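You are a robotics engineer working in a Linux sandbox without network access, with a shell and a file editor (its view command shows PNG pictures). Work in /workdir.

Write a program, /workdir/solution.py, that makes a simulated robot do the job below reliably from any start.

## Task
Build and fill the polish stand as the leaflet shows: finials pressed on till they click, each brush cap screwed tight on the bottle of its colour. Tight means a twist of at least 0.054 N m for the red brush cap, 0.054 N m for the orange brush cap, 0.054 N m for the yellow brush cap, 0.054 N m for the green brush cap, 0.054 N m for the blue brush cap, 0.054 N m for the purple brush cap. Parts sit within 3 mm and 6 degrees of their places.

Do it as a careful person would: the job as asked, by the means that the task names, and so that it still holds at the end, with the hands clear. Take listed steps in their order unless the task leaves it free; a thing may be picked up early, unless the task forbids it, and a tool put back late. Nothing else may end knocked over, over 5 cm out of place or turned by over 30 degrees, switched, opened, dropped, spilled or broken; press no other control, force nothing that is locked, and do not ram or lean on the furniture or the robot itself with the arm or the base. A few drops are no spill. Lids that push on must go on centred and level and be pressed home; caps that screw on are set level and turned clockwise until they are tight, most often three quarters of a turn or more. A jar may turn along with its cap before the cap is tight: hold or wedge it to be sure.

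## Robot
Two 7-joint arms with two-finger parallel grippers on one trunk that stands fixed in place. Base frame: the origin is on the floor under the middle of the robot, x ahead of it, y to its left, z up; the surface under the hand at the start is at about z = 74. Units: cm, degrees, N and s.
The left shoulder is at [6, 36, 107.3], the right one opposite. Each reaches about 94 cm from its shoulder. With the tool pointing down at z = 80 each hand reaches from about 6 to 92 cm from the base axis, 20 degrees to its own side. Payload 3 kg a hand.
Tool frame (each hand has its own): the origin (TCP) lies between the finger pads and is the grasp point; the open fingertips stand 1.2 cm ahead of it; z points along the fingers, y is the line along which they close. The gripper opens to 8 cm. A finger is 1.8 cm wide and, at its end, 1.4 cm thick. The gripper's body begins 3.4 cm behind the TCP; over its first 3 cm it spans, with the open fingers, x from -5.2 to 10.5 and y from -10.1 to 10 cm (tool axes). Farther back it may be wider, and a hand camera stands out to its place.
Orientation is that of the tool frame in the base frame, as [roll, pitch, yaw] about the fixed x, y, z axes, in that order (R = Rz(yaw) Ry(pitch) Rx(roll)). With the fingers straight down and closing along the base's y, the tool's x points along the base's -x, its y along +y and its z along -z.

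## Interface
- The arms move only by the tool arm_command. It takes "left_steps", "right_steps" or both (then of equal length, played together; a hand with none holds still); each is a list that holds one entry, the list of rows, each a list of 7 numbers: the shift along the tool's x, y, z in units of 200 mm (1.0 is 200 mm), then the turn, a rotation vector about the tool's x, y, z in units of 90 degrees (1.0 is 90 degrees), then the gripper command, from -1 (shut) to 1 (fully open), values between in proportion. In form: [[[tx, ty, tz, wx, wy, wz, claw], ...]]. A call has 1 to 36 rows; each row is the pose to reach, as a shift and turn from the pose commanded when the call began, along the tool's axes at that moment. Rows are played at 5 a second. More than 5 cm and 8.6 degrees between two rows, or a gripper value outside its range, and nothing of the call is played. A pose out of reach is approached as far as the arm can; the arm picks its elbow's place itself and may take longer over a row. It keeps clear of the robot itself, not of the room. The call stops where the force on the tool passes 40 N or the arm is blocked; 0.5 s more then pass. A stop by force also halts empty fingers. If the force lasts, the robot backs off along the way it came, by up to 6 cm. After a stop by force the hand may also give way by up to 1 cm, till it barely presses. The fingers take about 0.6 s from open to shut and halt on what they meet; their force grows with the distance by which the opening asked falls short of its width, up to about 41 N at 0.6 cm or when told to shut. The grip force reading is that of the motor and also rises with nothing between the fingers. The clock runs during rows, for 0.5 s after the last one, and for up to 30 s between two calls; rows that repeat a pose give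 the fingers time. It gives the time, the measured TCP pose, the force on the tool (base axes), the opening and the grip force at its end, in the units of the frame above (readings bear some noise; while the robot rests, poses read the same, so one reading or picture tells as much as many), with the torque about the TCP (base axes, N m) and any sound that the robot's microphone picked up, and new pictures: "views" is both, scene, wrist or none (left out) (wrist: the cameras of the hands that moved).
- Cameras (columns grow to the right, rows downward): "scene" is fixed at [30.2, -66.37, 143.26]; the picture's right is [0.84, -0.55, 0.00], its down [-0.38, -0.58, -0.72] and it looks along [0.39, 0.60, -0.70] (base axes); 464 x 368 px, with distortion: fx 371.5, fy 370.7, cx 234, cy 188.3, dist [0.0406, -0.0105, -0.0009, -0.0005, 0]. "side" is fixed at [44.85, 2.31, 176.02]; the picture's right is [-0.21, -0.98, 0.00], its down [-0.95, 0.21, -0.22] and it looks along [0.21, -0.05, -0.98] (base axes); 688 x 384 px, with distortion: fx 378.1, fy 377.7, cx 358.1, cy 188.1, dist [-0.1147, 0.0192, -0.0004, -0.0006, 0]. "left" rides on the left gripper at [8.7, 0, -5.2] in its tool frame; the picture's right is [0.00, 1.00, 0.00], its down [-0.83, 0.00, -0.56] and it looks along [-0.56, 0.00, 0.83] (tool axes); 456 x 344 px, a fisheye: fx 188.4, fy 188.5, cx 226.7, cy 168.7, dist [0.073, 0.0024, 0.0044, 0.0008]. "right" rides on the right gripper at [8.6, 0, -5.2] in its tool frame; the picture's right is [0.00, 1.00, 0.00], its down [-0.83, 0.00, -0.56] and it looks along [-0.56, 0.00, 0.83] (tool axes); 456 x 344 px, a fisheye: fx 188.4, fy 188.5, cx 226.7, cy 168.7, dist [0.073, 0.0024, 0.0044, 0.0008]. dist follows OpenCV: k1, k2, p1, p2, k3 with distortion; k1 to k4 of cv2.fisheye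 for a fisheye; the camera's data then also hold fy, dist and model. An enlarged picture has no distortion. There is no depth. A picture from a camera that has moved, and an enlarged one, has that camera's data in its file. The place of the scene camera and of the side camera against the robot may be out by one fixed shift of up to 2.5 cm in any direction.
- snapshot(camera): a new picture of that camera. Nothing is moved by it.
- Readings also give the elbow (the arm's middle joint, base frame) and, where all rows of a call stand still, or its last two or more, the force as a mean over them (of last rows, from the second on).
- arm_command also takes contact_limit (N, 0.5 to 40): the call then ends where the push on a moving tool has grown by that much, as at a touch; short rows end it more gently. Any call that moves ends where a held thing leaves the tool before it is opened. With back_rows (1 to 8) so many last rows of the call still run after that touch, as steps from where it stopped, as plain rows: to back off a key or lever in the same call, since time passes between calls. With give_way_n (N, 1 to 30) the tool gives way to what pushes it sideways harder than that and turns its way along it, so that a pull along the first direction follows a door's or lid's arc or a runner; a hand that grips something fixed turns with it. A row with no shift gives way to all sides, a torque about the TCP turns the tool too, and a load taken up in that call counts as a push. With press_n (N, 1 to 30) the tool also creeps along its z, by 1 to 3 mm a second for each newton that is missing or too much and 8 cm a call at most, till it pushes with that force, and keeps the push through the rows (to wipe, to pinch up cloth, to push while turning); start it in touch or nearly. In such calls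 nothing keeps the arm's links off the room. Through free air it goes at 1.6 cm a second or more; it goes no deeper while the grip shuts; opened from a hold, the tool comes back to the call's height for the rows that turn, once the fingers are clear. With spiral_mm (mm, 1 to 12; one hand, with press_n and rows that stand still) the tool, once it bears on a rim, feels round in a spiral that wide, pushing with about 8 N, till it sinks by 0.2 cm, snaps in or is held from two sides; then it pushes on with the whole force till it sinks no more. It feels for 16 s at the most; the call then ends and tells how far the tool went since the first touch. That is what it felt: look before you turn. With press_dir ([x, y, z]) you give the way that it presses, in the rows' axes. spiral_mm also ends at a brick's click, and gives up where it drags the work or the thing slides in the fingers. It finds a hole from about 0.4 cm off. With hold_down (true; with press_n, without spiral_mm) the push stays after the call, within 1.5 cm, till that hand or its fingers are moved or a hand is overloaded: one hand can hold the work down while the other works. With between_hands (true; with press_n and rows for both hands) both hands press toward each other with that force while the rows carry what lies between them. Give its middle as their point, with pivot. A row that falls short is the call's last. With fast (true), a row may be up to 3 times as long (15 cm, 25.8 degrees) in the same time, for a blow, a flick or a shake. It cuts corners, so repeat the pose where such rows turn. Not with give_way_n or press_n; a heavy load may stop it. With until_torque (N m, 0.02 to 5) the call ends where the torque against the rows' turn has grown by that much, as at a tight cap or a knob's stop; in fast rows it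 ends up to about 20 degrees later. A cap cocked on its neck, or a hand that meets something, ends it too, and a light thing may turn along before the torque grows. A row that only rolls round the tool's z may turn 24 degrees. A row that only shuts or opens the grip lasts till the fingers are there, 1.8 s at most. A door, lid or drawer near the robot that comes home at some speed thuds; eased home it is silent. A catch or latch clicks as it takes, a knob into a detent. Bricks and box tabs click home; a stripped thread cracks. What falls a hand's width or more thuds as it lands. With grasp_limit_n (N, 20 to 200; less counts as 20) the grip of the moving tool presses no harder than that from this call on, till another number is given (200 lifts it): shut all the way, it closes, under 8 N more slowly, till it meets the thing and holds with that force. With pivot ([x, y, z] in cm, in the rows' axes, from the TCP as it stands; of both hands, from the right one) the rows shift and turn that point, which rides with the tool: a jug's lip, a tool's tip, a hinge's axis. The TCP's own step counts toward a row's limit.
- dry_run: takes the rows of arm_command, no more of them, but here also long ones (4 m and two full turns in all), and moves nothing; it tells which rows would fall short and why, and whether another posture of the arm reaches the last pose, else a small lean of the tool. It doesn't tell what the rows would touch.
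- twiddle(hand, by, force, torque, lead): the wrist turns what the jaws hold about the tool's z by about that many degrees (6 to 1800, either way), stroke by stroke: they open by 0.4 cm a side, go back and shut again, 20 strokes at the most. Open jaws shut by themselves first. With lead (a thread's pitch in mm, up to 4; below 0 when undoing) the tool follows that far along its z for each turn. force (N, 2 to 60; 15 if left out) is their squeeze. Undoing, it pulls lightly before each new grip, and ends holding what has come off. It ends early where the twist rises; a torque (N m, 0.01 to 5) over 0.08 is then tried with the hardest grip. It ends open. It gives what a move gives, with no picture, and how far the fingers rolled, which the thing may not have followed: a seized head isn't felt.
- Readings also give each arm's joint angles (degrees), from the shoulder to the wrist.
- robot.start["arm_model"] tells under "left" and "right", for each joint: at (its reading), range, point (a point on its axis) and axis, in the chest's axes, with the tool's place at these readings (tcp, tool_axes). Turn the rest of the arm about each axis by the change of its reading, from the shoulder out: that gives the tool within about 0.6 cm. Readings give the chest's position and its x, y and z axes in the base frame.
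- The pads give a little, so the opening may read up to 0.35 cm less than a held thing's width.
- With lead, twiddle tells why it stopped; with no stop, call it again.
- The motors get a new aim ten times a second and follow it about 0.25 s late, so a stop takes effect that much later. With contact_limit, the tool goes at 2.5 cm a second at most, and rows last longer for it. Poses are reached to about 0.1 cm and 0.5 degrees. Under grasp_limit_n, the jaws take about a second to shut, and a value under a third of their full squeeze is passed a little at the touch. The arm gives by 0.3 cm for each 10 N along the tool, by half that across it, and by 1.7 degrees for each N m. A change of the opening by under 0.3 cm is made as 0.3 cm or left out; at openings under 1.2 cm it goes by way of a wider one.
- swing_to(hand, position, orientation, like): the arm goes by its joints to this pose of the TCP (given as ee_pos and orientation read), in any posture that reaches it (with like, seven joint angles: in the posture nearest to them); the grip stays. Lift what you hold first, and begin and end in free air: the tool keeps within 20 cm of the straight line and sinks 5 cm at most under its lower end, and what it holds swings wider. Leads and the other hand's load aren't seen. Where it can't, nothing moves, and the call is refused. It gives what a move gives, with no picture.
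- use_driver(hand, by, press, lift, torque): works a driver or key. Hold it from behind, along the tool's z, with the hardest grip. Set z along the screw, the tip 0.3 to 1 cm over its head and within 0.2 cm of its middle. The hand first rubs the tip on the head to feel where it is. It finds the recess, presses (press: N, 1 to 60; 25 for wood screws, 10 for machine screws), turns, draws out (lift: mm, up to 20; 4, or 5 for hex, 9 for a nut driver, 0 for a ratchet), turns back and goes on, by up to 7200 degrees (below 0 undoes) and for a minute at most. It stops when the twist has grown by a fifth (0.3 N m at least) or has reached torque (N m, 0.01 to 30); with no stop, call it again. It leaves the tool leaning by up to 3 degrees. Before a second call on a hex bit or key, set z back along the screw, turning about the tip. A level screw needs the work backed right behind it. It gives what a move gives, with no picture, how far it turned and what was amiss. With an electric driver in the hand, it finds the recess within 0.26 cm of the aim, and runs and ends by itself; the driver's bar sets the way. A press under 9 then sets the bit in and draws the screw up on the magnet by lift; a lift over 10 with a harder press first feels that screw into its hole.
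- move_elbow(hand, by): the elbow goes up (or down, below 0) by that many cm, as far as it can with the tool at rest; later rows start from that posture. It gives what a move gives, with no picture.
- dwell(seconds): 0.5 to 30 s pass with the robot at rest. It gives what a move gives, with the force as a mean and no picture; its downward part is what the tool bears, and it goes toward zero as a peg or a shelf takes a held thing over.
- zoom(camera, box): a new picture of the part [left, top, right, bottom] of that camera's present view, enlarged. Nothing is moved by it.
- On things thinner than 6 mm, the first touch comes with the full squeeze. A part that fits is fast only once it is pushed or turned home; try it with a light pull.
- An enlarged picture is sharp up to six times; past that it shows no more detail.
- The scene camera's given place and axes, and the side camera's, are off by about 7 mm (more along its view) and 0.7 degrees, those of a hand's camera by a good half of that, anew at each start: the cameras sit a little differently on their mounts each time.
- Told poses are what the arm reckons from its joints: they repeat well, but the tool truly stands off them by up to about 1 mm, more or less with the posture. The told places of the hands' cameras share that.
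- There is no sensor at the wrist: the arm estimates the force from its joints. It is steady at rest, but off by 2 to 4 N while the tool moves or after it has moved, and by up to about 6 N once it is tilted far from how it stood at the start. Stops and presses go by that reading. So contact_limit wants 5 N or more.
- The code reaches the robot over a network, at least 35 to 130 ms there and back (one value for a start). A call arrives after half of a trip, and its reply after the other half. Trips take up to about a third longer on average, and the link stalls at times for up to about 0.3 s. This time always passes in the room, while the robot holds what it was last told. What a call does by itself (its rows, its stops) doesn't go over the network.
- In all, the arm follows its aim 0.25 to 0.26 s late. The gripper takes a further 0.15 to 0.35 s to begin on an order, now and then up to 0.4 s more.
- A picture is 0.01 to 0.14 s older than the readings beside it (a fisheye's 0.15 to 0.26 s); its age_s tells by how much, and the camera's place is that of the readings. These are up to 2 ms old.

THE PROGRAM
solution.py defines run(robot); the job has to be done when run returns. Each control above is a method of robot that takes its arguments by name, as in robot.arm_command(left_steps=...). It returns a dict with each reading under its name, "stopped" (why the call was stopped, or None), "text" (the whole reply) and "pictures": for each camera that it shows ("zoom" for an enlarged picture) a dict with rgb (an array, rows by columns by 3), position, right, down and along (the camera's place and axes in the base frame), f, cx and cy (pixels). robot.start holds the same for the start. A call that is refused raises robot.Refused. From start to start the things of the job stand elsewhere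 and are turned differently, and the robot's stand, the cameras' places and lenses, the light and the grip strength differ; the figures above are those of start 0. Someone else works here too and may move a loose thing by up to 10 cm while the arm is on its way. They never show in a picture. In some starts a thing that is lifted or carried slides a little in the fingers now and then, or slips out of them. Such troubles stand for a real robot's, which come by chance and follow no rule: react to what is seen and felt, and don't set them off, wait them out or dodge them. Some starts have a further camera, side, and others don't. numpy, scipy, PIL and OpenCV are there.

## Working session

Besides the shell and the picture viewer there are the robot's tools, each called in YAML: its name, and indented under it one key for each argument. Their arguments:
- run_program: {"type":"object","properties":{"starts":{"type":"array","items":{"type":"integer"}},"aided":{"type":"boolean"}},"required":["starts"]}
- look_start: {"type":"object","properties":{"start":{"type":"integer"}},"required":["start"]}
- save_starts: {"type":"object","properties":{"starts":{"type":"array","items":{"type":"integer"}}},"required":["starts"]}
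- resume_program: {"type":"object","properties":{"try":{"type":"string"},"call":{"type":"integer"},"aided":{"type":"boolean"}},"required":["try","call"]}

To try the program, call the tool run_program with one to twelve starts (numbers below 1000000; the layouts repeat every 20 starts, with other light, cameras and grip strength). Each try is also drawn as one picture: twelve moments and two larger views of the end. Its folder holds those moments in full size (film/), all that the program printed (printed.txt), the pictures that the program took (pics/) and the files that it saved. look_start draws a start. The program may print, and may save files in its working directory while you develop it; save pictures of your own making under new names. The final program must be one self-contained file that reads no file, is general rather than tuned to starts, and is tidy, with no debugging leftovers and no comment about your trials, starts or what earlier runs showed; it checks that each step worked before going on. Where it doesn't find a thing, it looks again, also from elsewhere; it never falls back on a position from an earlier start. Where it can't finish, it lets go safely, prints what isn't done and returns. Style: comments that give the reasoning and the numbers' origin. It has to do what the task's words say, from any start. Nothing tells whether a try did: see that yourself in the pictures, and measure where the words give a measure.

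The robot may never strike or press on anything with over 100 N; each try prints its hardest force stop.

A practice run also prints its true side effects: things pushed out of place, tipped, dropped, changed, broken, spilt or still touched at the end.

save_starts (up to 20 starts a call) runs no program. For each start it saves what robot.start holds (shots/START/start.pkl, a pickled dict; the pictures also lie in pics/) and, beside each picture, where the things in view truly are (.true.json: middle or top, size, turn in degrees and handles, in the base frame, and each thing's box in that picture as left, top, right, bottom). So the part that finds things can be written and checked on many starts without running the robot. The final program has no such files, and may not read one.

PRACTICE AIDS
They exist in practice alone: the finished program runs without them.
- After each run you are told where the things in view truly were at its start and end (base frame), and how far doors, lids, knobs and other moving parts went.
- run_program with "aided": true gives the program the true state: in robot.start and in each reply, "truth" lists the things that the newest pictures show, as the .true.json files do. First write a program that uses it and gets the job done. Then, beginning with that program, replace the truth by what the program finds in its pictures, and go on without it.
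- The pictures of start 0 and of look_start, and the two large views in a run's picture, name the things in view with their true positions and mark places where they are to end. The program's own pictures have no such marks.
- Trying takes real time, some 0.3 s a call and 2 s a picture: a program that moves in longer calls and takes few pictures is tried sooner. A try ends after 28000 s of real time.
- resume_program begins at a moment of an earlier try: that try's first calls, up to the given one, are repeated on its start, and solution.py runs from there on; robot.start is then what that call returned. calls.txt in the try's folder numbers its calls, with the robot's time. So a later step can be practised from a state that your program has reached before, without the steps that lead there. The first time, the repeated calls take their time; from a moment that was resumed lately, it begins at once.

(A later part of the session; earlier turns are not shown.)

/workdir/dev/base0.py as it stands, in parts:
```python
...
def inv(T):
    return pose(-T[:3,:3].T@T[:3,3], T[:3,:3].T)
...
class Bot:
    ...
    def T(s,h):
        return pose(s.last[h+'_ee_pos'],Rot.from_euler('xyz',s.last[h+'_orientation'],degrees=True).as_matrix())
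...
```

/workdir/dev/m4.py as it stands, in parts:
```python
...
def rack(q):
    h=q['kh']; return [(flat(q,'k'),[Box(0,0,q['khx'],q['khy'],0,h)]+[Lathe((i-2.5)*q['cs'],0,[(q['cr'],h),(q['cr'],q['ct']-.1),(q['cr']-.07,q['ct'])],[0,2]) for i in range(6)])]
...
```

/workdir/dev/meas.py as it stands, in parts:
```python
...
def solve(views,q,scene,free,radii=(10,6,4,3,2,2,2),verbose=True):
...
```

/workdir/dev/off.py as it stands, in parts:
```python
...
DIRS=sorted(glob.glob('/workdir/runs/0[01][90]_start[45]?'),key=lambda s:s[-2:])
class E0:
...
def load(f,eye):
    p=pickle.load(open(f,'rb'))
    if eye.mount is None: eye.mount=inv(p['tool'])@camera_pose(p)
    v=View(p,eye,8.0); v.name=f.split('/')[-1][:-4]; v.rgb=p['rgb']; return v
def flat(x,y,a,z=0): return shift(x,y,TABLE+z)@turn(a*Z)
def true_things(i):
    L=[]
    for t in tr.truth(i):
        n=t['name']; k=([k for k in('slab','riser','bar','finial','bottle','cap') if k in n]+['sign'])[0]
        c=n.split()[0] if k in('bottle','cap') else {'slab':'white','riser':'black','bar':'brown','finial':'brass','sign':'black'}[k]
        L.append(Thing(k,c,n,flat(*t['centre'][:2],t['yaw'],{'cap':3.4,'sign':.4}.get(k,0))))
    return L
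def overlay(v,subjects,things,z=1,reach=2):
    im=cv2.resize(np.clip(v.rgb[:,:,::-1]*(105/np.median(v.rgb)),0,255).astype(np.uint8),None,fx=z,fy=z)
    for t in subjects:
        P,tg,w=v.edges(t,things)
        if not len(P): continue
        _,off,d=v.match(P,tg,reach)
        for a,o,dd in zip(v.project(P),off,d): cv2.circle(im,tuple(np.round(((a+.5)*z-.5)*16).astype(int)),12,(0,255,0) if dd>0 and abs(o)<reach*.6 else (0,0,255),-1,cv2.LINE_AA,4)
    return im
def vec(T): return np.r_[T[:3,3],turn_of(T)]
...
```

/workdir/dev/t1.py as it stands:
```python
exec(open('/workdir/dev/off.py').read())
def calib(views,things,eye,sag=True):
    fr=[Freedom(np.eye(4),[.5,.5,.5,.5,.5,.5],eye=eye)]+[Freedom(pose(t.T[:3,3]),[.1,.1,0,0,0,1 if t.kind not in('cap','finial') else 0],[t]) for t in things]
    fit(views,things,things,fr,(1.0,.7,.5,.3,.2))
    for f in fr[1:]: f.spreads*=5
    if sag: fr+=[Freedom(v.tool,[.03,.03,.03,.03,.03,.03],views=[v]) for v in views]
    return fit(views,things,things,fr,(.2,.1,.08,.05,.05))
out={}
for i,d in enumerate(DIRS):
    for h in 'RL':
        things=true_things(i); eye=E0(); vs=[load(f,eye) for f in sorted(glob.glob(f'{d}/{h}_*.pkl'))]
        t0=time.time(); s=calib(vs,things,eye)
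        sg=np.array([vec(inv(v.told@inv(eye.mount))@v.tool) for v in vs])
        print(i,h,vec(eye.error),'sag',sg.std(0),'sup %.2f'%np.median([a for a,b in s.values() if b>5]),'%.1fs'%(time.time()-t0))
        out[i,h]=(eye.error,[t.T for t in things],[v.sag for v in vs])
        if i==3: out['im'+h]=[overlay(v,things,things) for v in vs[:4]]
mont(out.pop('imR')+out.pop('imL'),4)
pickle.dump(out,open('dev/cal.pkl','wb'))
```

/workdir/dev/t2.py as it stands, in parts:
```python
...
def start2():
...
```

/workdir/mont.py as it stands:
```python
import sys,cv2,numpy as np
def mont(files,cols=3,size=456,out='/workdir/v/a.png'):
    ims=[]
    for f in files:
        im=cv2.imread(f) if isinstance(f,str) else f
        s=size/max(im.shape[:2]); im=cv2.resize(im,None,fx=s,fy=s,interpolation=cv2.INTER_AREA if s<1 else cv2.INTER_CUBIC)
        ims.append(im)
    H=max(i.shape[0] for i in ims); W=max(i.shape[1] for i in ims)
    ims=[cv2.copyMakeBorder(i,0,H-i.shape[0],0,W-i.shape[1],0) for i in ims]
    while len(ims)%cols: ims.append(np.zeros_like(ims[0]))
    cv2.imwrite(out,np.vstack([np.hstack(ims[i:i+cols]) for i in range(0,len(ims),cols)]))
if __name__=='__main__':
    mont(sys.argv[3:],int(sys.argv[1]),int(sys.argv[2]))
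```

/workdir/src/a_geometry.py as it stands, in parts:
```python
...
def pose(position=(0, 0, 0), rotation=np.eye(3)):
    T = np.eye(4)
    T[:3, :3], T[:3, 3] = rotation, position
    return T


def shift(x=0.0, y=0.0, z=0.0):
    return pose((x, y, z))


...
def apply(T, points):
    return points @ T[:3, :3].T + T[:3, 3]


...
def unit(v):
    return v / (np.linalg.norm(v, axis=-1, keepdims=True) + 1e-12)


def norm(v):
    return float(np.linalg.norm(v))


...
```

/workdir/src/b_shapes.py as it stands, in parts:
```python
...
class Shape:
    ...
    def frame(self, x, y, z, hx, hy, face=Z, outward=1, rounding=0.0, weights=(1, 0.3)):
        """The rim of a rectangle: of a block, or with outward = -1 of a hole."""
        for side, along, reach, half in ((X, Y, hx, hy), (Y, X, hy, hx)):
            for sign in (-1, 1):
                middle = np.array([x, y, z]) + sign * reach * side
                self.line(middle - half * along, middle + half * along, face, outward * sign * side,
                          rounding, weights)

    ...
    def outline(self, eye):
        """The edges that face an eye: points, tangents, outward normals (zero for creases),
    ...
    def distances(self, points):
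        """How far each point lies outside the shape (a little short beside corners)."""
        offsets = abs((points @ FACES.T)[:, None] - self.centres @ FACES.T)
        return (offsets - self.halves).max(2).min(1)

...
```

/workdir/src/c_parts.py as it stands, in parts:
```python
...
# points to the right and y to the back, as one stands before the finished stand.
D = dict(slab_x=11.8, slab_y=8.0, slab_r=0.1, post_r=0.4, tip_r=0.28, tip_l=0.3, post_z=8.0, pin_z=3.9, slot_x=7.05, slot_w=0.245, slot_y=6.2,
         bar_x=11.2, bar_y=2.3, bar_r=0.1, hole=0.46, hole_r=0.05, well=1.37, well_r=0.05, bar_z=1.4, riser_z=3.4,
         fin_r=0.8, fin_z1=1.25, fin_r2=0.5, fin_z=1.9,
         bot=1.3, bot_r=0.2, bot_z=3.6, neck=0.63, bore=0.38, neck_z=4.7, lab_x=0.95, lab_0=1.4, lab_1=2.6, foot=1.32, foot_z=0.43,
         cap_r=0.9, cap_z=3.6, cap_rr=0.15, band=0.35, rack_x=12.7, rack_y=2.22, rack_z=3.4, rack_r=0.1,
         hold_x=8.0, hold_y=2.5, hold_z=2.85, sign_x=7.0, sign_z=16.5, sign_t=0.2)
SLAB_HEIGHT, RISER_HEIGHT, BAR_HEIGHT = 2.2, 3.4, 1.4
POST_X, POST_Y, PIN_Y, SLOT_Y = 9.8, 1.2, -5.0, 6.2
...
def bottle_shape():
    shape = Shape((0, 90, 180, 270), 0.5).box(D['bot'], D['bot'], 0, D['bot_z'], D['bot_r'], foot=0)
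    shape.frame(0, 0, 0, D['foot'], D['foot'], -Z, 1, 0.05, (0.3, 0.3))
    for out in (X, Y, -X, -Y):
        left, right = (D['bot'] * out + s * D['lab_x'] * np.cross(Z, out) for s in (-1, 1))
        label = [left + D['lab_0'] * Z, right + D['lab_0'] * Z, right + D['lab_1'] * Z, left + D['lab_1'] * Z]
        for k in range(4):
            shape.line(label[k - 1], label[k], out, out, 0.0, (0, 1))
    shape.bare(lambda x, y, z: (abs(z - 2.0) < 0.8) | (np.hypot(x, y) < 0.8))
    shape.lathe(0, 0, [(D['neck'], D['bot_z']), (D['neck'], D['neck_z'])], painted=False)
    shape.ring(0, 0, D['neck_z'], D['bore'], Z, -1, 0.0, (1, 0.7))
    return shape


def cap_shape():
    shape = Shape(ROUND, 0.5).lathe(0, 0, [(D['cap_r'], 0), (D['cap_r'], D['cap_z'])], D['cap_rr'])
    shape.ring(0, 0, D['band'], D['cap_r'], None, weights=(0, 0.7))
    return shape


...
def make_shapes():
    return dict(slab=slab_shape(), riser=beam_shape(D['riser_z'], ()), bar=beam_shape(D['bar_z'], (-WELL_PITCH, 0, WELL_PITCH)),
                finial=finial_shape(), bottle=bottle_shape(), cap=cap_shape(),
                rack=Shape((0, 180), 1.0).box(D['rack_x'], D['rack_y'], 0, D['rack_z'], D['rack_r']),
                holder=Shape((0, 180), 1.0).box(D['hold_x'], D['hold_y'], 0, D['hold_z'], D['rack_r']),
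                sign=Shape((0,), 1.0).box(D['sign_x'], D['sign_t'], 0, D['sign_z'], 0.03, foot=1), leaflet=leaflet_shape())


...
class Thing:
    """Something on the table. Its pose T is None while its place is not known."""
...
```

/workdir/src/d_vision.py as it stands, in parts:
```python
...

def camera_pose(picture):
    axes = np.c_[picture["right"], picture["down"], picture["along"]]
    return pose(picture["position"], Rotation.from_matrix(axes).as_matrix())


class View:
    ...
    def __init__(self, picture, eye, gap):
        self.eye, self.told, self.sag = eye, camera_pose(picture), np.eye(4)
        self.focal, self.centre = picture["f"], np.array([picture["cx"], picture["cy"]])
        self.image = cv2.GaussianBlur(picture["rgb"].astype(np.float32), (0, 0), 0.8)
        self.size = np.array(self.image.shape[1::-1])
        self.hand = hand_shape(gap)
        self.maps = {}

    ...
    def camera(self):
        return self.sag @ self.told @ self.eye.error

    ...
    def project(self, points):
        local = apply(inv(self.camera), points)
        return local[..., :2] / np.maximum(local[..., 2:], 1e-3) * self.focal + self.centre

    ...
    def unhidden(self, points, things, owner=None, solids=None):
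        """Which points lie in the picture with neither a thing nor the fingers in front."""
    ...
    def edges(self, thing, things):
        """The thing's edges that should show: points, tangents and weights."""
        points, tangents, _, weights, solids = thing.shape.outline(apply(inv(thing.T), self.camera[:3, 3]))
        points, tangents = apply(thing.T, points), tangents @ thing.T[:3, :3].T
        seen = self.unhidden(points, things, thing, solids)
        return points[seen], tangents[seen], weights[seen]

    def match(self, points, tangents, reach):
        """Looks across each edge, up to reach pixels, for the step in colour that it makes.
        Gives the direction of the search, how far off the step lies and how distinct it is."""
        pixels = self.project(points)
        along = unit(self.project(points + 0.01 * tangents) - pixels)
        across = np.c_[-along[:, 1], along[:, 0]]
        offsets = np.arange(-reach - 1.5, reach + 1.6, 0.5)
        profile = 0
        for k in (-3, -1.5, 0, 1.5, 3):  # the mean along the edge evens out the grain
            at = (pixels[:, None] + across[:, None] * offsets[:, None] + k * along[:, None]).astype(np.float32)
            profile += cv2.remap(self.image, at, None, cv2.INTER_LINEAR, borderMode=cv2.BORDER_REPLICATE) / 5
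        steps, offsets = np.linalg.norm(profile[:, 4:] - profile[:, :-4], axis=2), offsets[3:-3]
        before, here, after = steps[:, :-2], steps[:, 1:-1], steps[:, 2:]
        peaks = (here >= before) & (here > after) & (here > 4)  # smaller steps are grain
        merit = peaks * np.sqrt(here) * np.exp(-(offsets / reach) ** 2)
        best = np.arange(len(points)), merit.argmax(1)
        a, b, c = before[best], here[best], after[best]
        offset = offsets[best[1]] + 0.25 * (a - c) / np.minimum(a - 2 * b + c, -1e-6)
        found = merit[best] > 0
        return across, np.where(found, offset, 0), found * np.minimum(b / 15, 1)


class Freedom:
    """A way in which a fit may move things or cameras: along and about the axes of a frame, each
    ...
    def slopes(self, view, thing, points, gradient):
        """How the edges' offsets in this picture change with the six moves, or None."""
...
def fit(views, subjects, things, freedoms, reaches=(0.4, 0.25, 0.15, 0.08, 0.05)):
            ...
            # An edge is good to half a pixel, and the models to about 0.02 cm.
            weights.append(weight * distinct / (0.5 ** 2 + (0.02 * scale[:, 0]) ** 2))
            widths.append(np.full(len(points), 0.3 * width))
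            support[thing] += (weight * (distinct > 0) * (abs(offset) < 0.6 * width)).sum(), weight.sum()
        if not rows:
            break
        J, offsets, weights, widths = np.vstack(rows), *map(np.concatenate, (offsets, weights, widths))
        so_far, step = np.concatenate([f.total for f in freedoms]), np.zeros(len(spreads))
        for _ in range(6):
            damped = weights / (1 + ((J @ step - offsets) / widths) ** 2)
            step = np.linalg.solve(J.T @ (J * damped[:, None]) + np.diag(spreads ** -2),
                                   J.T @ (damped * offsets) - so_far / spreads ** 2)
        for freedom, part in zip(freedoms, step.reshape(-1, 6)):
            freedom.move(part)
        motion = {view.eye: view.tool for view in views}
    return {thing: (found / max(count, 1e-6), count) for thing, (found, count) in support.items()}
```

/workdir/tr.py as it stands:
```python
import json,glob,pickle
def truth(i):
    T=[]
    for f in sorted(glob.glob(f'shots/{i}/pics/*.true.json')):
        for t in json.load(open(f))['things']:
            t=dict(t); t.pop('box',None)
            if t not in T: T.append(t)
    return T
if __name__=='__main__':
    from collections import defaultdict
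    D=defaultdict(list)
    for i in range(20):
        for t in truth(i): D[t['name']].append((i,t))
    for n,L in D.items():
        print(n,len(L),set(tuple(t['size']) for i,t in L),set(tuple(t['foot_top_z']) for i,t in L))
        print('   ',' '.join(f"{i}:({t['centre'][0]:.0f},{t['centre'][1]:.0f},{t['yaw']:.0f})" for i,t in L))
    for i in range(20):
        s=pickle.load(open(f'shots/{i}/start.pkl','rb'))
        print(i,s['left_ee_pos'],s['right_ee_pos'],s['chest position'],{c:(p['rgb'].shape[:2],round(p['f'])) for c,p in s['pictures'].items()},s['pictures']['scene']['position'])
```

View /workdir/v/a.png

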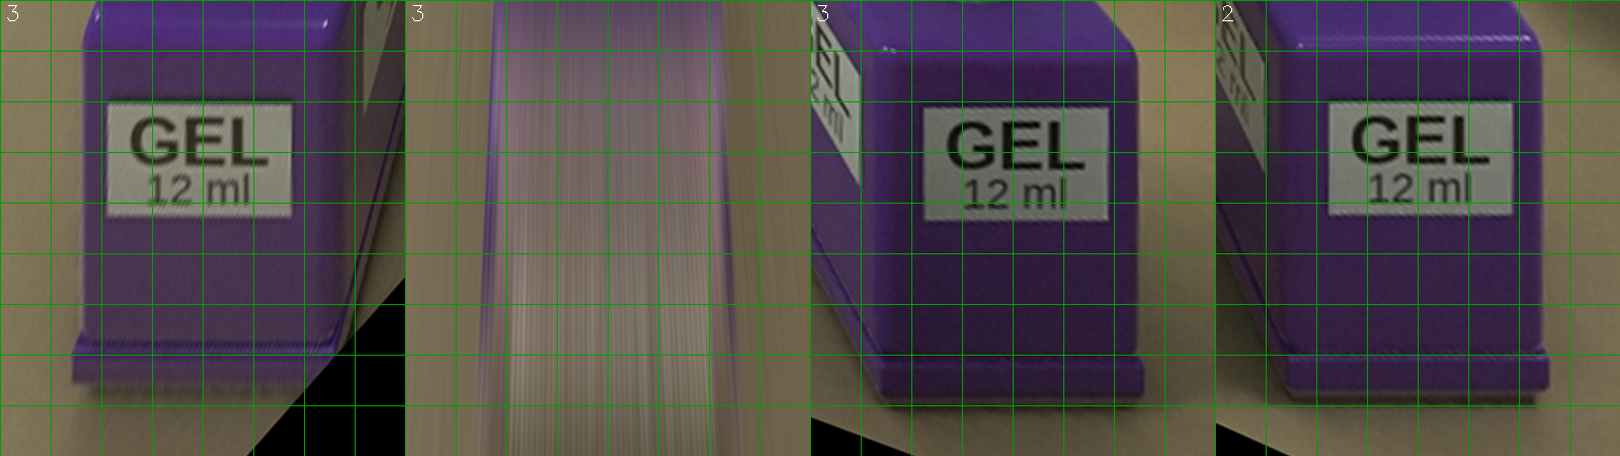

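```bash
cd /workdir; python3 - <<'E'
s=open('src/c_parts.py').read()
s=s.replace("bot=1.3, bot_r=0.2","bot=1.28, bot_r=0.15").replace("lab_x=0.95, lab_0=1.4, lab_1=2.6, foot=1.32, foot_z=0.43","lab_x=0.92, lab_0=1.8, lab_1=2.95, foot=1.3, foot_z=0.13")
s=s.replace("shape.frame(0, 0, 0, D['foot'], D['foot'], -Z, 1, 0.05, (0.3, 0.3))","shape.frame(0, 0, D['foot_z'], D['foot'], D['foot'], -Z, 1, 0.03, (0.5, 0.3))")
s=s.replace("abs(z - 2.0) < 0.8","abs(z - 2.4) < 0.75")
open('src/c_parts.py','w').write(s)
E
cat > dev/t3.py <<'E'
exec(open('/workdir/dev/t2.py').read().split("if __name__")[0])
cal=pickle.load(open('dev/cal.pkl','rb'))
groups=[]
things,G=start2()
for h,(eye,vs) in G.items(): groups.append(([Thing(t.kind,t.colour,t.name,t.T.copy()) for t in things],eye,[v for v in vs if 'leaf' not in v.name],1.))
for i in (1,4,9,15):
    for h in 'RL':
        th=[t for t in true_things(i) if t.kind not in('sign','cap')]; eye=E0(); vs=[load(f,eye) for f in sorted(glob.glob(f'{DIRS[i]}/{h}_*.pkl'))]; eye.error=cal[i,h][0]; groups.append((th,eye,vs,1.))
keys=[k for k in D if k not in('sign_t','bot_z_','tip_l','well_r','hole_r')]
def mk():
    return make_shapes()
FR=[]
for th,eye,vs,_ in groups:
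    fr=[Freedom(np.eye(4),[.5]*6,eye=eye)]+[Freedom(pose(t.T[:3,3]),[.1,.1,0,0,0,1 if t.kind not in('cap','finial') else 0],[t]) for t in th]
    fit(vs,th,th,fr,(.2,.15,.1)); fr+=[Freedom(v.tool,[.04]*6,views=[v]) for v in vs]; FR.append(fr)
EXTRA=['cx','cy','f']; ex=np.zeros(3)
for it in range(4):
    base=mk(); alt=[]
    for k in keys: D[k]+=1e-4; alt.append(mk()); D[k]-=1e-4
    H=np.zeros((len(keys)+3,)*2); g=np.zeros(len(keys)+3); allr=[]
    for (th,eye,vs,_),fr in zip(groups,FR):
        for t in th: t.shape=base[t.kind]
        fit(vs,th,th,fr,(.12,.08) if it<2 else (.06,))
        A=[];B=[];R=[];W=[]
        for v in vs:
            C=v.camera
            for t in th:
                e=apply(inv(t.T),C[:3,3]); P0,tg,_,w,sol=t.shape.outline(e); P=apply(t.T,P0); ok=v.unhidden(P,th,t,sol)
                if ok.sum()<3: continue
                loc=apply(inv(C),P[ok]); sc=v.focal/loc[:,2:]; wd=float(np.clip((.12 if it<2 else .07)*np.median(sc),2,40))
                ac,off,d=v.match(P[ok],tg[ok]@t.T[:3,:3].T,wd); gr=np.c_[ac,-(ac*loc[:,:2]/loc[:,2:]).sum(1)]*sc@C[:3,:3].T
                A.append(np.hstack([np.zeros((ok.sum(),6)) if s is None else s for s in(f.slopes(v,t,P[ok],gr) for f in fr)]))
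                b=np.zeros((ok.sum(),len(keys)+3))
                for j,a in enumerate(alt):
                    sh=a[t.kind]
                    if sh.edges.shape==t.shape.edges.shape and sh.limbs.shape==t.shape.limbs.shape and not(np.array_equal(sh.edges,t.shape.edges) and np.array_equal(sh.limbs,t.shape.limbs)):
                        P1=sh.outline(e)[0]
                        if len(P1)==len(P0): b[:,j]=(((P1-P0)[ok]@t.T[:3,:3].T)*gr).sum(1)/1e-4
                b[:,-3:-1]=ac; b[:,-1]=(ac*loc[:,:2]/loc[:,2:]).sum(1)*v.focal*.01
                B.append(b); R.append(off); W.append(w[ok]*d/(.25+(.02*sc[:,0])**2)/(1+(off/(.3*wd))**2)); allr.append(off[d>0])
        A,B,R,W=np.vstack(A),np.vstack(B),np.concatenate(R),np.concatenate(W); sp=np.concatenate([f.spreads for f in fr])+1e-6; tot=np.concatenate([f.total for f in fr])
        Haa=A.T@(A*W[:,None])+np.diag(sp**-2); Hab=A.T@(B*W[:,None]); ga=A.T@(W*R)-tot/sp**2; S=np.linalg.solve(Haa,Hab)
        H+=B.T@(B*W[:,None])-Hab.T@S; g+=B.T@(W*R)-S.T@ga
    H+=np.diag([1/.05**2]*len(keys)+[1,1,1e6]); dx=np.linalg.solve(H,g); sd=np.sqrt(np.diag(np.linalg.inv(H)))
    for k,d in zip(keys,dx): D[k]+=d
    ex+=dx[-3:]
    for th,eye,vs,_ in groups:
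        for v in vs: v.centre=v.centre+dx[-3:-1]; v.focal*=1+.01*dx[-1]
    print(it,'med',np.median(abs(np.concatenate(allr))),ex)
print(' '.join(f'{k}={D[k]:.3f}({s:.3f})' for k,s in zip(keys,sd)))
for th,eye,vs,_ in groups: print(vec(eye.error),np.array([vec(inv(v.told@inv(eye.mount))@v.tool) for v in vs]).std(0))
ims=[]
for gi,names in((0,('R_fin14','R_bae23','R_post08','R_slot12')),(1,('L_bot32','L_bot34','L_cap42','L_sign45'))):
    th,eye,vs,_=groups[gi]; ims+=[overlay(v,th,th,reach=3) for v in vs if v.name in names]
mont(ims,4)
E
time python3 dev/t3.py
```

```text
0 med 0.37055638432502747 [-0.151 -0.257 -0.   ]
1 med 0.272049680352211 [-0.182 -0.31  -0.   ]
2 med 0.263824500143528 [-0.195 -0.307 -0.   ]
3 med 0.2620973289012909 [-0.201 -0.308 -0.   ]
slab_x=11.782(0.003) slab_y=8.002(0.002) slab_r=0.084(0.008) post_r=0.384(0.001) tip_r=0.298(0.001) post_z=7.941(0.004) pin_z=3.839(0.004) slot_x=7.066(0.006) slot_w=0.237(0.005) slot_y=6.170(0.005) bar_x=11.184(0.004) bar_y=2.278(0.003) bar_r=0.039(0.010) hole=0.420(0.002) well=1.366(0.002) bar_z=1.384(0.008) riser_z=3.333(0.010) fin_r=0.772(0.002) fin_z1=1.319(0.012) fin_r2=0.490(0.002) fin_z=1.770(0.006) bot=1.292(0.001) bot_r=0.189(0.004) bot_z=3.605(0.004) neck=0.614(0.001) bore=0.339(0.001) neck_z=4.719(0.004) lab_x=0.914(0.001) lab_0=1.859(0.005) lab_1=3.053(0.005) foot=1.265(0.003) foot_z=0.094(0.007) cap_r=0.858(0.001) cap_z=3.577(0.007) cap_rr=0.140(0.011) band=0.388(0.007) rack_x=12.699(0.007) rack_y=2.212(0.004) rack_z=3.402(0.010) rack_r=0.032(0.017) hold_x=7.981(0.007) hold_y=2.486(0.007) hold_z=2.951(0.012) sign_x=6.986(0.005) sign_z=16.500(0.050)
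[-0.237  0.063  0.363  0.146  0.067  0.103] [0.017 0.016 0.029 0.013 0.012 0.019]
[-0.45   0.611 -0.258 -0.124  0.265 -0.029] [0.035 0.02  0.016 0.015 0.012 0.03 ]
[-0.085  0.055  0.393  0.046 -0.271  0.261] [0.026 0.035 0.014 0.033 0.042 0.022]
[ 0.167  0.009  0.677  0.451  0.407 -0.063] [0.023 0.007 0.018 0.018 0.028 0.027]
[-0.134 -0.146  0.327 -0.34  -0.14   0.321] [0.037 0.026 0.02  0.038 0.014 0.033]
[-0.33   0.437 -0.523 -0.226  0.493 -0.239] [0.039 0.015 0.026 0.026 0.012 0.017]
[ 0.29   0.106 -0.645 -0.005 -0.378 -0.18 ] [0.031 0.037 0.023 0.027 0.017 0.021]
[ 0.083 -0.07  -0.129 -0.041  0.404 -0.379] [0.022 0.021 0.014 0.011 0.017 0.017]
[ 0.519  0.382 -0.499 -0.114 -0.206  0.714] [0.024 0.024 0.028 0.015 0.037 0.018]
[ 0.053 -0.178 -0.144  0.339 -0.009  0.209] [0.035 0.022 0.025 0.011 0.017 0.034]
real	0m34.724s
user	0m50.260s
sys	0m0.427s
```

View /workdir/v/a.png

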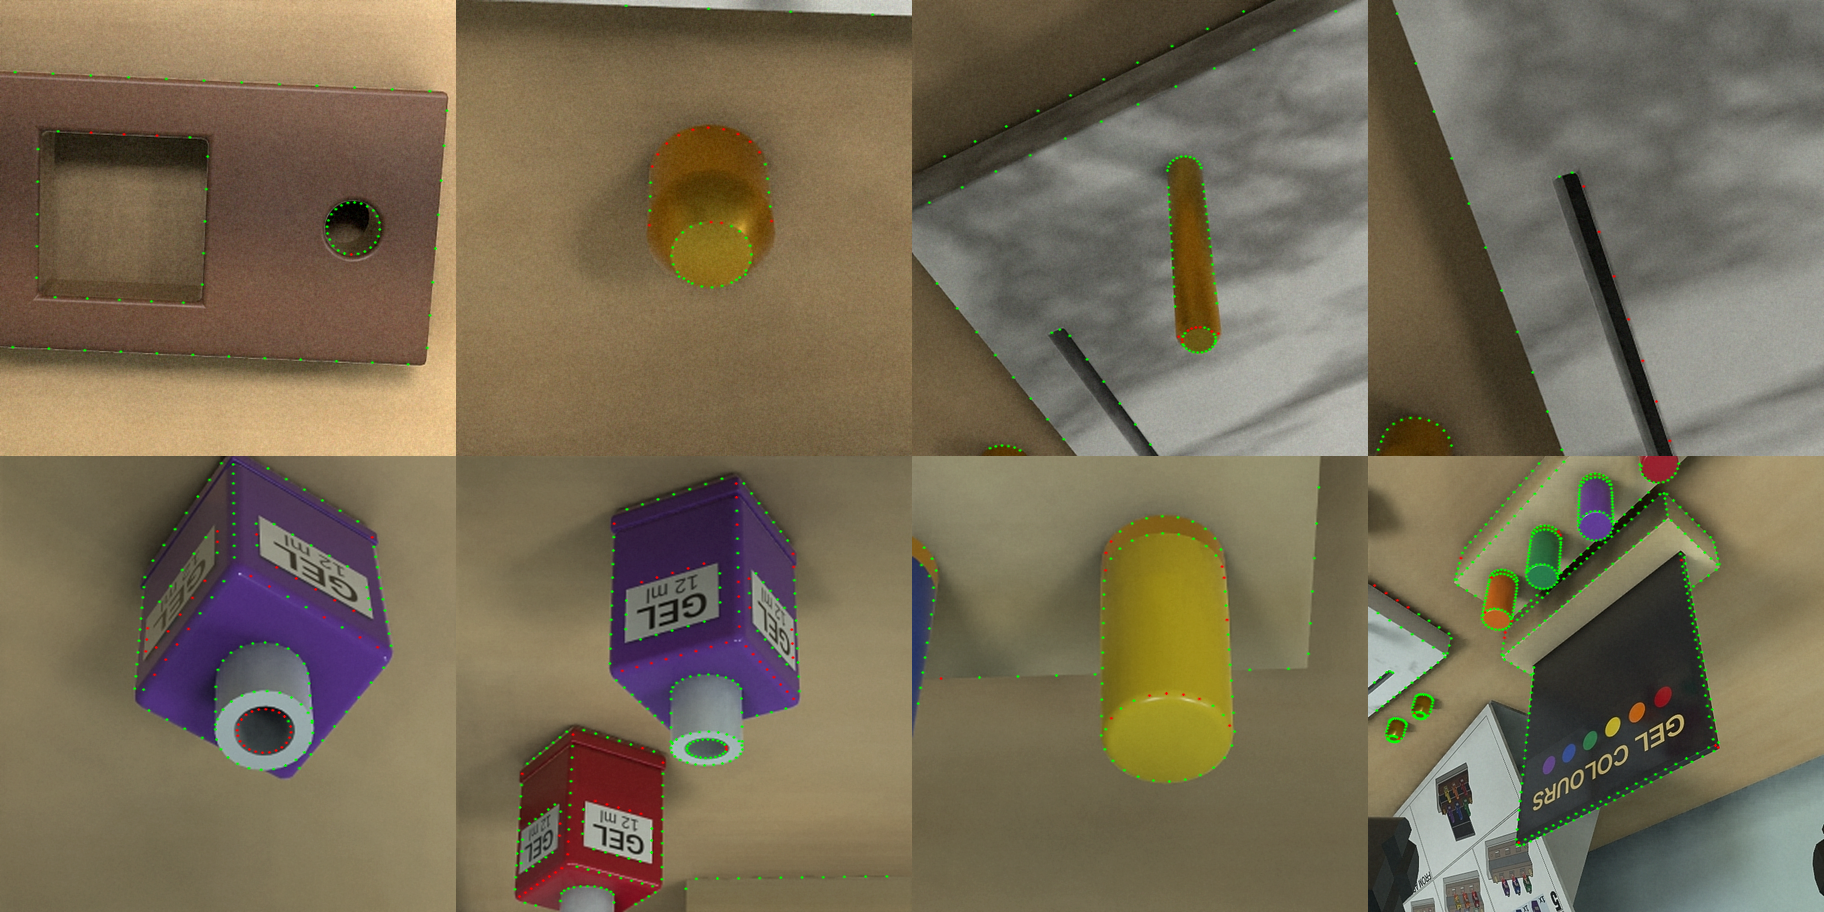

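```bash
cd /workdir; python3 - <<'E'
s=open('src/d_vision.py').read()
s=s.replace("""self.image = cv2.GaussianBlur(picture["rgb"].astype(np.float32), (0, 0), 0.8)""","""self.image = cv2.GaussianBlur((picture["rgb"].astype(np.float32) / 255) ** GAMMA, (0, 0), 0.8)""")
s=s.replace("""        steps, offsets = np.linalg.norm(profile[:, 4:] - profile[:, :-4], axis=2), offsets[3:-3]
""","""        profile *= 255 / GAMMA * (profile.mean(1, keepdims=True) + 0.003) ** (1 / GAMMA - 1)
        steps, offsets = np.linalg.norm(profile[:, 4:] - profile[:, :-4], axis=2), offsets[3:-3]
""").replace("def camera_pose","GAMMA = float(os.environ.get('GAMMA',2.2))\n\n\ndef camera_pose")
open('src/d_vision.py','w').write(s)
E
export OMP_NUM_THREADS=1; (GAMMA=2.2 python3 dev/t3.py > /tmp/a.txt) & GAMMA=1.5 python3 dev/t3.py | head -6; wait; cat /tmp/a.txt
```

```text
0 med 0.3590038691066213 [-0.167 -0.262 -0.   ]
1 med 0.2618114331988226 [-0.202 -0.311 -0.   ]
2 med 0.2542944997549057 [-0.221 -0.312 -0.   ]
3 med 0.25345921516418457 [-0.228 -0.314 -0.   ]
slab_x=11.781(0.003) slab_y=8.001(0.002) slab_r=0.089(0.008) post_r=0.389(0.001) tip_r=0.302(0.001) post_z=7.937(0.004) pin_z=3.839(0.004) slot_x=7.069(0.006) slot_w=0.243(0.005) slot_y=6.172(0.005) bar_x=11.183(0.004) bar_y=2.276(0.003) bar_r=0.031(0.010) hole=0.426(0.002) well=1.369(0.002) bar_z=1.384(0.008) riser_z=3.336(0.010) fin_r=0.781(0.002) fin_z1=1.316(0.012) fin_r2=0.490(0.003) fin_z=1.774(0.006) bot=1.293(0.001) bot_r=0.186(0.000) bot_z=3.605(0.004) neck=0.610(0.001) bore=0.344(0.001) neck_z=4.718(0.004) lab_x=0.911(0.001) lab_0=1.863(0.005) lab_1=3.047(0.005) foot=1.262(0.003) foot_z=0.079(0.007) cap_r=0.860(0.001) cap_z=3.580(0.007) cap_rr=0.153(0.011) band=0.393(0.007) rack_x=12.699(0.007) rack_y=2.210(0.004) rack_z=3.399(0.010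) rack_r=0.027(0.017) hold_x=7.981(0.007) hold_y=2.484(0.008) hold_z=2.948(0.012) sign_x=6.988(0.005) sign_z=16.500(0.050)
[-0.239  0.063  0.363  0.146  0.065  0.104] [0.017 0.016 0.028 0.013 0.011 0.018]
0 med 0.354696959821565 [-0.183 -0.274 -0.   ]
1 med 0.2597820311784744 [-0.232 -0.314 -0.   ]
2 med 0.2513494938611984 [-0.26  -0.322 -0.   ]
3 med 0.25113875418901443 [-0.272 -0.33  -0.   ]
slab_x=11.780(0.003) slab_y=8.001(0.002) slab_r=0.095(0.008) post_r=0.395(0.001) tip_r=0.305(0.001) post_z=7.934(0.004) pin_z=3.839(0.004) slot_x=7.073(0.006) slot_w=0.249(0.005) slot_y=6.173(0.005) bar_x=11.180(0.004) bar_y=2.273(0.003) bar_r=0.018(0.010) hole=0.432(0.002) well=1.373(0.002) bar_z=1.387(0.009) riser_z=3.340(0.010) fin_r=0.791(0.002) fin_z1=1.317(0.012) fin_r2=0.490(0.003) fin_z=1.780(0.006) bot=1.297(0.001) bot_r=0.201(0.004) bot_z=3.611(0.004) neck=0.607(0.001) bore=0.348(0.001) neck_z=4.718(0.004) lab_x=0.908(0.001) lab_0=1.873(0.005) lab_1=3.046(0.005) foot=1.259(0.003) foot_z=0.062(0.007) cap_r=0.863(0.001) cap_z=3.583(0.007) cap_rr=0.169(0.011) band=0.399(0.007) rack_x=12.698(0.007) rack_y=2.209(0.005) rack_z=3.396(0.010) rack_r=0.022(0.017) hold_x=7.980(0.007) hold_y=2.481(0.008) hold_z=2.946(0.013) sign_x=6.990(0.005) sign_z=16.500(0.050)
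[-0.239  0.064  0.363  0.149  0.06   0.113] [0.014 0.015 0.026 0.014 0.009 0.018]
[-0.444  0.607 -0.251 -0.129  0.246 -0.024] [0.034 0.021 0.017 0.015 0.016 0.032]
[-0.083  0.054  0.395  0.046 -0.281  0.246] [0.024 0.033 0.013 0.035 0.04  0.021]
[ 0.17   0.005  0.676  0.448  0.394 -0.06 ] [0.024 0.007 0.019 0.017 0.025 0.025]
[-0.128 -0.148  0.332 -0.342 -0.157  0.308] [0.036 0.025 0.023 0.037 0.014 0.031]
[-0.325  0.422 -0.533 -0.252  0.474 -0.225] [0.04  0.015 0.022 0.027 0.009 0.016]
[ 0.287  0.101 -0.639 -0.009 -0.38  -0.186] [0.033 0.036 0.025 0.028 0.018 0.022]
[ 0.08  -0.076 -0.128 -0.051  0.399 -0.37 ] [0.021 0.019 0.014 0.014 0.014 0.023]
[ 0.506  0.37  -0.492 -0.131 -0.191  0.715] [0.025 0.025 0.024 0.012 0.031 0.019]
[ 0.058 -0.19  -0.14   0.325 -0.027  0.211] [0.035 0.021 0.022 0.012 0.015 0.033]
```

```bash
cd /workdir; python3 - <<'E'
s=open('src/c_parts.py').read()
s=s.replace("[(D['cap_r'], 0), (D['cap_r'], D['cap_z'])]","[(D['cap_r'], 0), (D['cap_r2'], D['cap_z'])]").replace("cap_r=0.9,","cap_r=0.9, cap_r2=0.85,")
open('src/c_parts.py','w').write(s)
s=open('dev/t3.py').read()
s=s.replace("for i in (1,4,9,15):","for i in ():").replace("W.append(w[ok]*d/(.25+(.02*sc[:,0])**2)","W.append(w[ok]*d/(.5+(.007*sc[:,0])**2)").replace("range(4)","range(6)").replace("it<2","it<3")
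open('dev/t4.py','w').write(s)
E
python3 dev/t4.py
```

```text
0 med 0.3580124089584502 [-0.221  0.006 -0.   ]
1 med 0.28704977841875534 [-0.301 -0.101 -0.   ]
2 med 0.28033857105799065 [-0.335 -0.136 -0.   ]
3 med 0.2776041302422194 [-0.329 -0.187 -0.   ]
4 med 0.27465642988681793 [-0.344 -0.247 -0.   ]
5 med 0.27248356491327286 [-0.348 -0.261 -0.   ]
slab_x=11.789(0.004) slab_y=8.010(0.004) slab_r=0.102(0.012) post_r=0.398(0.001) tip_r=0.291(0.002) post_z=7.970(0.007) pin_z=3.888(0.008) slot_x=7.063(0.009) slot_w=0.248(0.008) slot_y=6.178(0.009) bar_x=11.187(0.005) bar_y=2.281(0.003) bar_r=0.075(0.011) hole=0.463(0.002) well=1.367(0.003) bar_z=1.392(0.013) riser_z=3.381(0.015) fin_r=0.793(0.003) fin_z1=1.337(0.014) fin_r2=0.495(0.002) fin_z=1.810(0.008) bot=1.321(0.002) bot_r=0.297(0.006) bot_z=3.637(0.008) neck=0.616(0.001) bore=0.378(0.001) neck_z=4.717(0.008) lab_x=0.899(0.002) lab_0=1.941(0.008) lab_1=3.047(0.008) foot=1.282(0.004) foot_z=0.142(0.011) cap_r=0.903(0.002) cap_r2=0.848(0.002) cap_z=3.555(0.008) cap_rr=0.106(0.012) band=0.422(0.007) rack_x=12.718(0.008) rack_y=2.210(0.005) rack_z=3.384(0.011) rack_r=0.025(0.018) hold_x=7.993(0.008) hold_y=2.487(0.009) hold_z=2.936(0.015) sign_x=7.002(0.006) sign_z=16.500(0.050)
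[-0.235  0.076  0.351  0.159  0.045  0.127] [0.014 0.015 0.02  0.015 0.008 0.019]
[-0.441  0.605 -0.284 -0.134  0.239 -0.029] [0.038 0.02  0.02  0.013 0.017 0.028]
```

View /workdir/v/a.png

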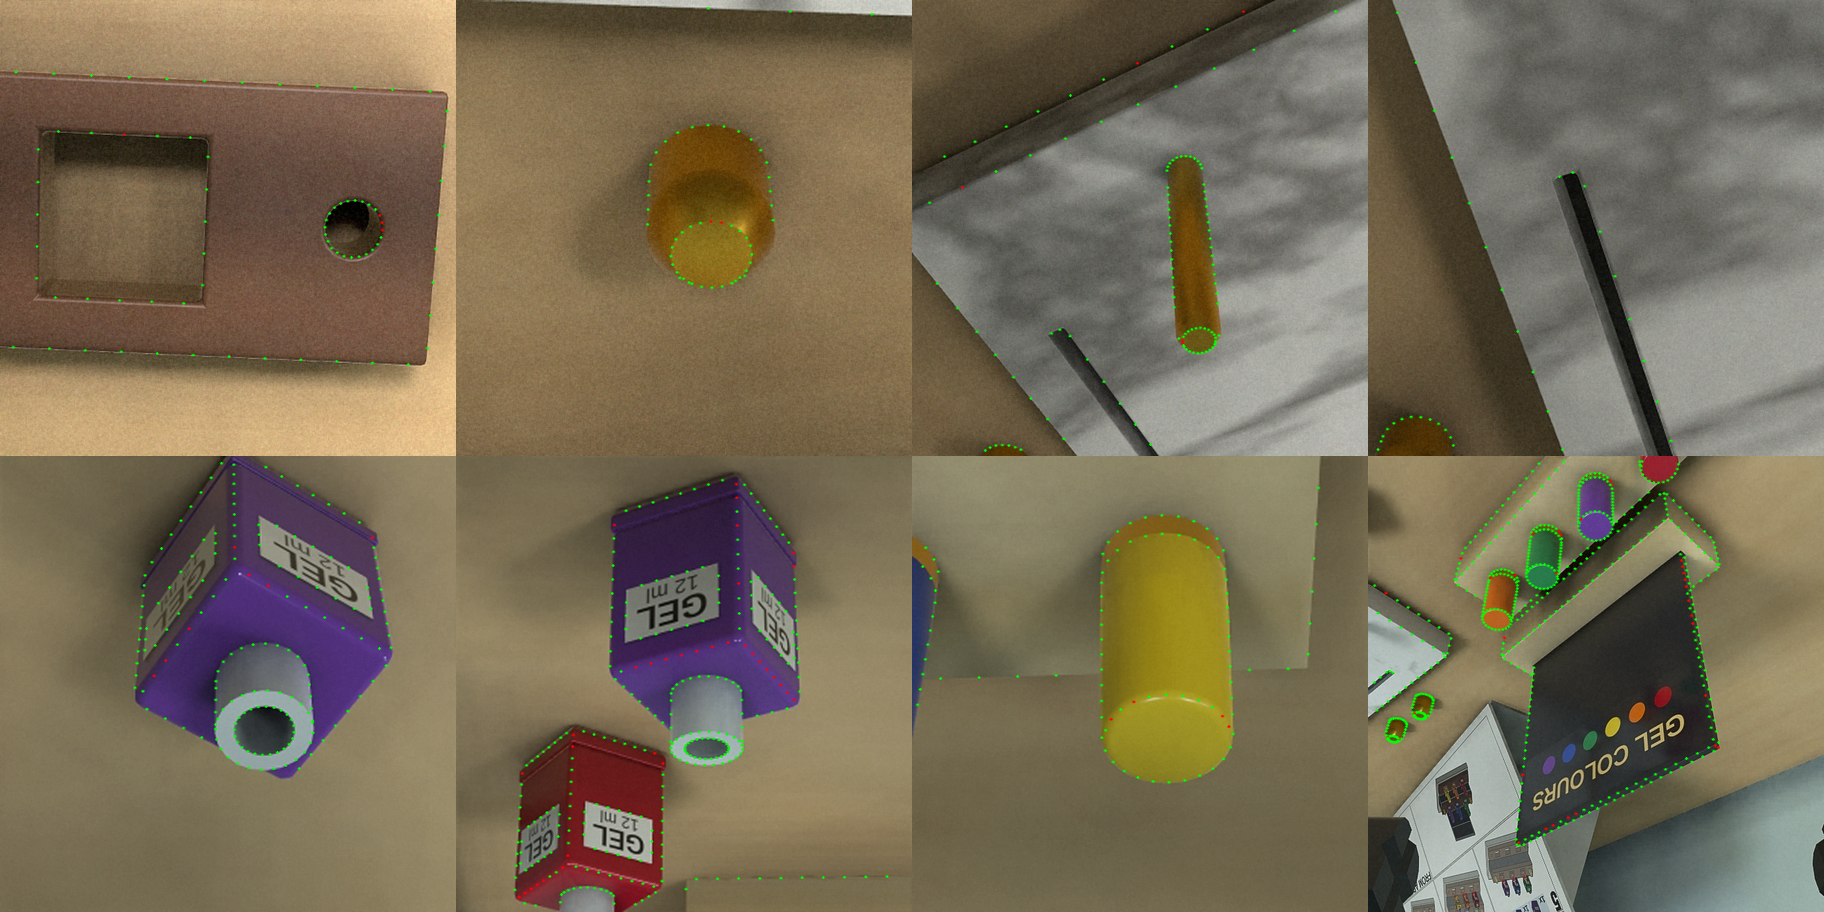

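```bash
cd /workdir; python3 - <<'E'
import re
s=open('src/c_parts.py').read()
a=s.index("D = dict("); b=s.index("SLAB_HEIGHT, RISER")
s=s[:a]+"""D = dict(slab_x=11.8, slab_y=8.0, slab_r=0.1, post_r=0.4, tip_r=0.29, tip_l=0.3, post_z=7.98, pin_z=3.89, slot_x=7.06, slot_w=0.25, slot_y=6.2,
         bar_x=11.19, bar_y=2.29, bar_r=0.09, hole=0.46, hole_r=0.05, well=1.37, well_r=0.05, bar_z=1.4, riser_z=3.4,
         fin_r=0.8, fin_z1=1.34, fin_r2=0.5, fin_z=1.82,
         bot=1.31, bot_r=0.27, bot_z=3.62, neck=0.615, bore=0.378, neck_z=4.7, lab_x=0.9, lab_0=1.92, lab_1=3.03, foot=1.29, foot_z=0.14,
         cap_r=0.9, cap_r2=0.85, cap_z=3.57, cap_rr=0.11, band=0.42, rack_x=12.7, rack_y=2.2, rack_z=3.4, rack_r=0.03,
         hold_x=8.0, hold_y=2.5, hold_z=2.95, sign_x=7.0, sign_z=16.5, sign_t=0.2)
"""+s[b:]
s=s.replace("abs(z - 2.4) < 0.75","abs(z - 2.5) < 0.75")
open('src/c_parts.py','w').write(s)
s=open('src/d_vision.py').read()
s=s.replace('np.array([picture["cx"], picture["cy"]])','np.array([picture["cx"], picture["cy"]]) - 0.5').replace("GAMMA = float(os.environ.get('GAMMA',2.2))","GAMMA = 2.2  # pictures are blurred in linear light, so edges are unbiased only there")
open('src/d_vision.py','w').write(s)
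s=open('dev/t1.py').read()
s=s.replace("things=true_things(i);","things=[t for t in true_things(i)];").replace("[.1,.1,0,0,0,1 if","[.05,.05,0,0,0,.5 if")
s=s.replace("        print(i,h,","        if i%4==0: print(i,h,")
open('dev/t1.py','w').write(s)
E
python3 dev/t1.py | cut -c1-130
cat > dev/t5.py <<'E'
exec(open('/workdir/dev/off.py').read())
from collections import defaultdict
cal=pickle.load(open('dev/cal.pkl','rb')); S=defaultdict(list); tabs=[]
for i,d in enumerate(DIRS):
    for h in 'RL':
        th=true_things(i); eye=E0(); vs=[load(f,eye) for f in sorted(glob.glob(f'{d}/{h}_*.pkl'))]
        eye.error,Ts,sg=cal[i,h]
        for t,T in zip(th,Ts): t.T=T
        o=[t for t in th if t.name.startswith('orange br')][0]; y=[t for t in th if t.name.startswith('yellow br')][0]
        c=(o.T[:3,3]+y.T[:3,3])/2; e=o.T[:3,3]-y.T[:3,3]; rack=Thing('rack','pale',T=flat(c[0],c[1],np.degrees(np.arctan2(e[1],e[0])))); th.append(rack)
        sgn=[t for t in th if t.kind=='sign'][0]; th.append(Thing('holder','pale',T=sgn.T@shift(z=-.4)))
        th+=[Thing('cap',c,T=rack.T@shift((2.5-k)*4.2,0,3.4)) for k,c in((1,'green'),(2,'purple'),(4,'blue'))]
        tab=np.median(np.vstack([v.image[:300].reshape(-1,3) for v in vs if '_s' in v.name]),0); tabs.append(tab)
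        for v,s in zip(vs,sg):
            v.sag=s; L=(cv2.GaussianBlur(v.image,(0,0),1)/tab)**(1/2.2)
            for t in th:
                sk=t.shape.skin; sk=sk[np.isin(sk[:,6],t.shape.painted)]; P=apply(t.T,sk[:,:3]); n=sk[:,3:6]@t.T[:3,:3].T
                ok=((unit(v.camera[:3,3]-P)*n).sum(1)>.3)&v.unhidden(P,th,t,sk[:,6].astype(int)); px=v.project(P[ok]).round().astype(int)
                if len(px)>25: px=px[np.random.permutation(len(px))[:25]]
                S[t.colour+(' '+t.kind if t.kind in('sign','riser') else '')].append(L[px[:,1],px[:,0]])
            P=np.c_[np.random.uniform(44,84,150),np.random.uniform(-60,45,150),np.full(150,74.)]; ok=v.unhidden(P,th)&np.all([t.shape.distances(apply(inv(t.T),P))>.4 for t in th],0); px=v.project(P[ok]).round().astype(int); S['table'].append(L[px[:,1],px[:,0]])
S={k:np.vstack(v) for k,v in S.items()}; pickle.dump(S,open('dev/col.pkl','wb'))
tabs=np.array(tabs)**(1/2.2)*255; print(tabs.min(0),tabs.mean(0),tabs.max(0))
def feat(c):
    s=c.sum(1)+.05; return np.c_[(c[:,0]-c[:,1])/s,((c[:,0]+c[:,1])/2-c[:,2])/s,np.log(s/3)]
im=np.full((900,1500,3),40,np.uint8); col=dict(white=(255,255,255),brown=(40,70,130),brass=(0,150,180),red=(0,0,255),orange=(0,128,255),yellow=(0,255,255),green=(0,200,0),blue=(255,80,0),purple=(255,0,170),pale=(200,255,200),table=(130,170,200))
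for k,c in S.items():
    f=feat(c); print(f'{k:12s}',len(c),np.median(f,0),np.percentile(f,5,0),np.percentile(f,95,0))
    for a in f[np.random.permutation(len(f))[:1500]]:
        cv2.circle(im,(int(350+a[0]*550),int(300-a[1]*700)),1,col.get(k,(0,0,0)),-1); cv2.circle(im,(int(1200+a[2]*280),int(300-a[1]*700)),1,col.get(k,(0,0,0)),-1)
cv2.imwrite('v/a.png',im)
E
python3 dev/t5.py
```

```text
0 R [ 0.239 -0.149 -0.003  0.092 -0.487  0.022] sag [0.02  0.013 0.015 0.014 0.012 0.012] sup 0.90 1.6s
0 L [-0.043  0.098 -0.289 -0.174  0.101 -0.304] sag [0.021 0.018 0.036 0.016 0.019 0.027] sup 0.90 2.4s
4 R [-0.13  -0.135  0.317 -0.312 -0.162  0.276] sag [0.038 0.024 0.024 0.029 0.016 0.024] sup 0.93 1.4s
4 L [-0.319  0.358 -0.571 -0.33   0.444 -0.195] sag [0.032 0.02  0.028 0.019 0.02  0.02 ] sup 0.92 2.4s
8 R [ 0.229  0.274 -0.512  0.182 -0.073 -0.341] sag [0.02  0.02  0.025 0.021 0.009 0.022] sup 0.89 1.6s
8 L [ 0.147 -0.113  0.169  0.135  0.02   0.229] sag [0.04  0.026 0.029 0.02  0.011 0.022] sup 0.93 2.2s
12 R [ 0.257  0.155 -0.952  0.215  0.276  0.124] sag [0.019 0.022 0.02  0.014 0.013 0.02 ] sup 0.89 1.7s
12 L [-0.114  0.32  -0.574 -0.011  0.549  0.171] sag [0.026 0.027 0.019 0.021 0.012 0.041] sup 0.92 2.4s
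16 R [-0.1    0.018 -0.102  0.157  0.056 -0.43 ] sag [0.021 0.017 0.027 0.014 0.017 0.021] sup 0.93 1.6s
16 L [-0.222  0.08  -0.     0.067  0.257 -0.056] sag [0.017 0.017 0.024 0.015 0.013 0.027] sup 0.91 2.1s
[100.073  87.509  62.274] [141.531 121.345  86.501] [195.313 163.3   110.652]
white        6292 [-0.043 -0.111  0.111] [-0.05  -0.119 -0.667] [-0.01  -0.042  0.398]
black riser  1840 [-0.012 -0.047 -1.061] [-0.055 -0.142 -1.618] [ 0.01   0.018 -0.573]
brown        2491 [ 0.035  0.006 -0.81 ] [ 0.015 -0.034 -1.513] [ 0.062  0.073 -0.555]
black sign   2832 [-0.014 -0.062 -1.228] [-0.03  -0.104 -1.49 ] [ 0.002 -0.008 -0.595]
red          5814 [ 0.293  0.1   -0.79 ] [ 0.079  0.023 -1.222] [ 0.448  0.173 -0.435]
orange       6956 [ 0.198  0.242 -0.5  ] [ 0.1    0.103 -0.956] [ 0.243  0.32  -0.158]
yellow       3879 [ 0.012  0.239 -0.301] [-0.005  0.109 -0.849] [ 0.036  0.317 -0.048]
green        6017 [-0.217 -0.015 -0.665] [-0.305 -0.064 -1.051] [-0.042  0.061 -0.313]
blue         4730 [-0.061 -0.344 -0.53 ] [-0.107 -0.471 -1.08 ] [-0.004 -0.09  -0.255]
purple       6963 [ 0.07  -0.253 -0.521] [ 0.025 -0.335 -0.953] [ 0.096 -0.063 -0.203]
brass        7326 [ 0.044  0.198 -0.685] [ 0.016  0.071 -1.126] [ 0.121  0.37  -0.315]
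pale         8558 [ 0.002  0.01  -0.257] [-0.014 -0.022 -0.762] [0.016 0.045 0.091]
table        8249 [ 0.005  0.01  -0.08 ] [-0.003 -0.007 -0.438] [0.017 0.025 0.133]
```

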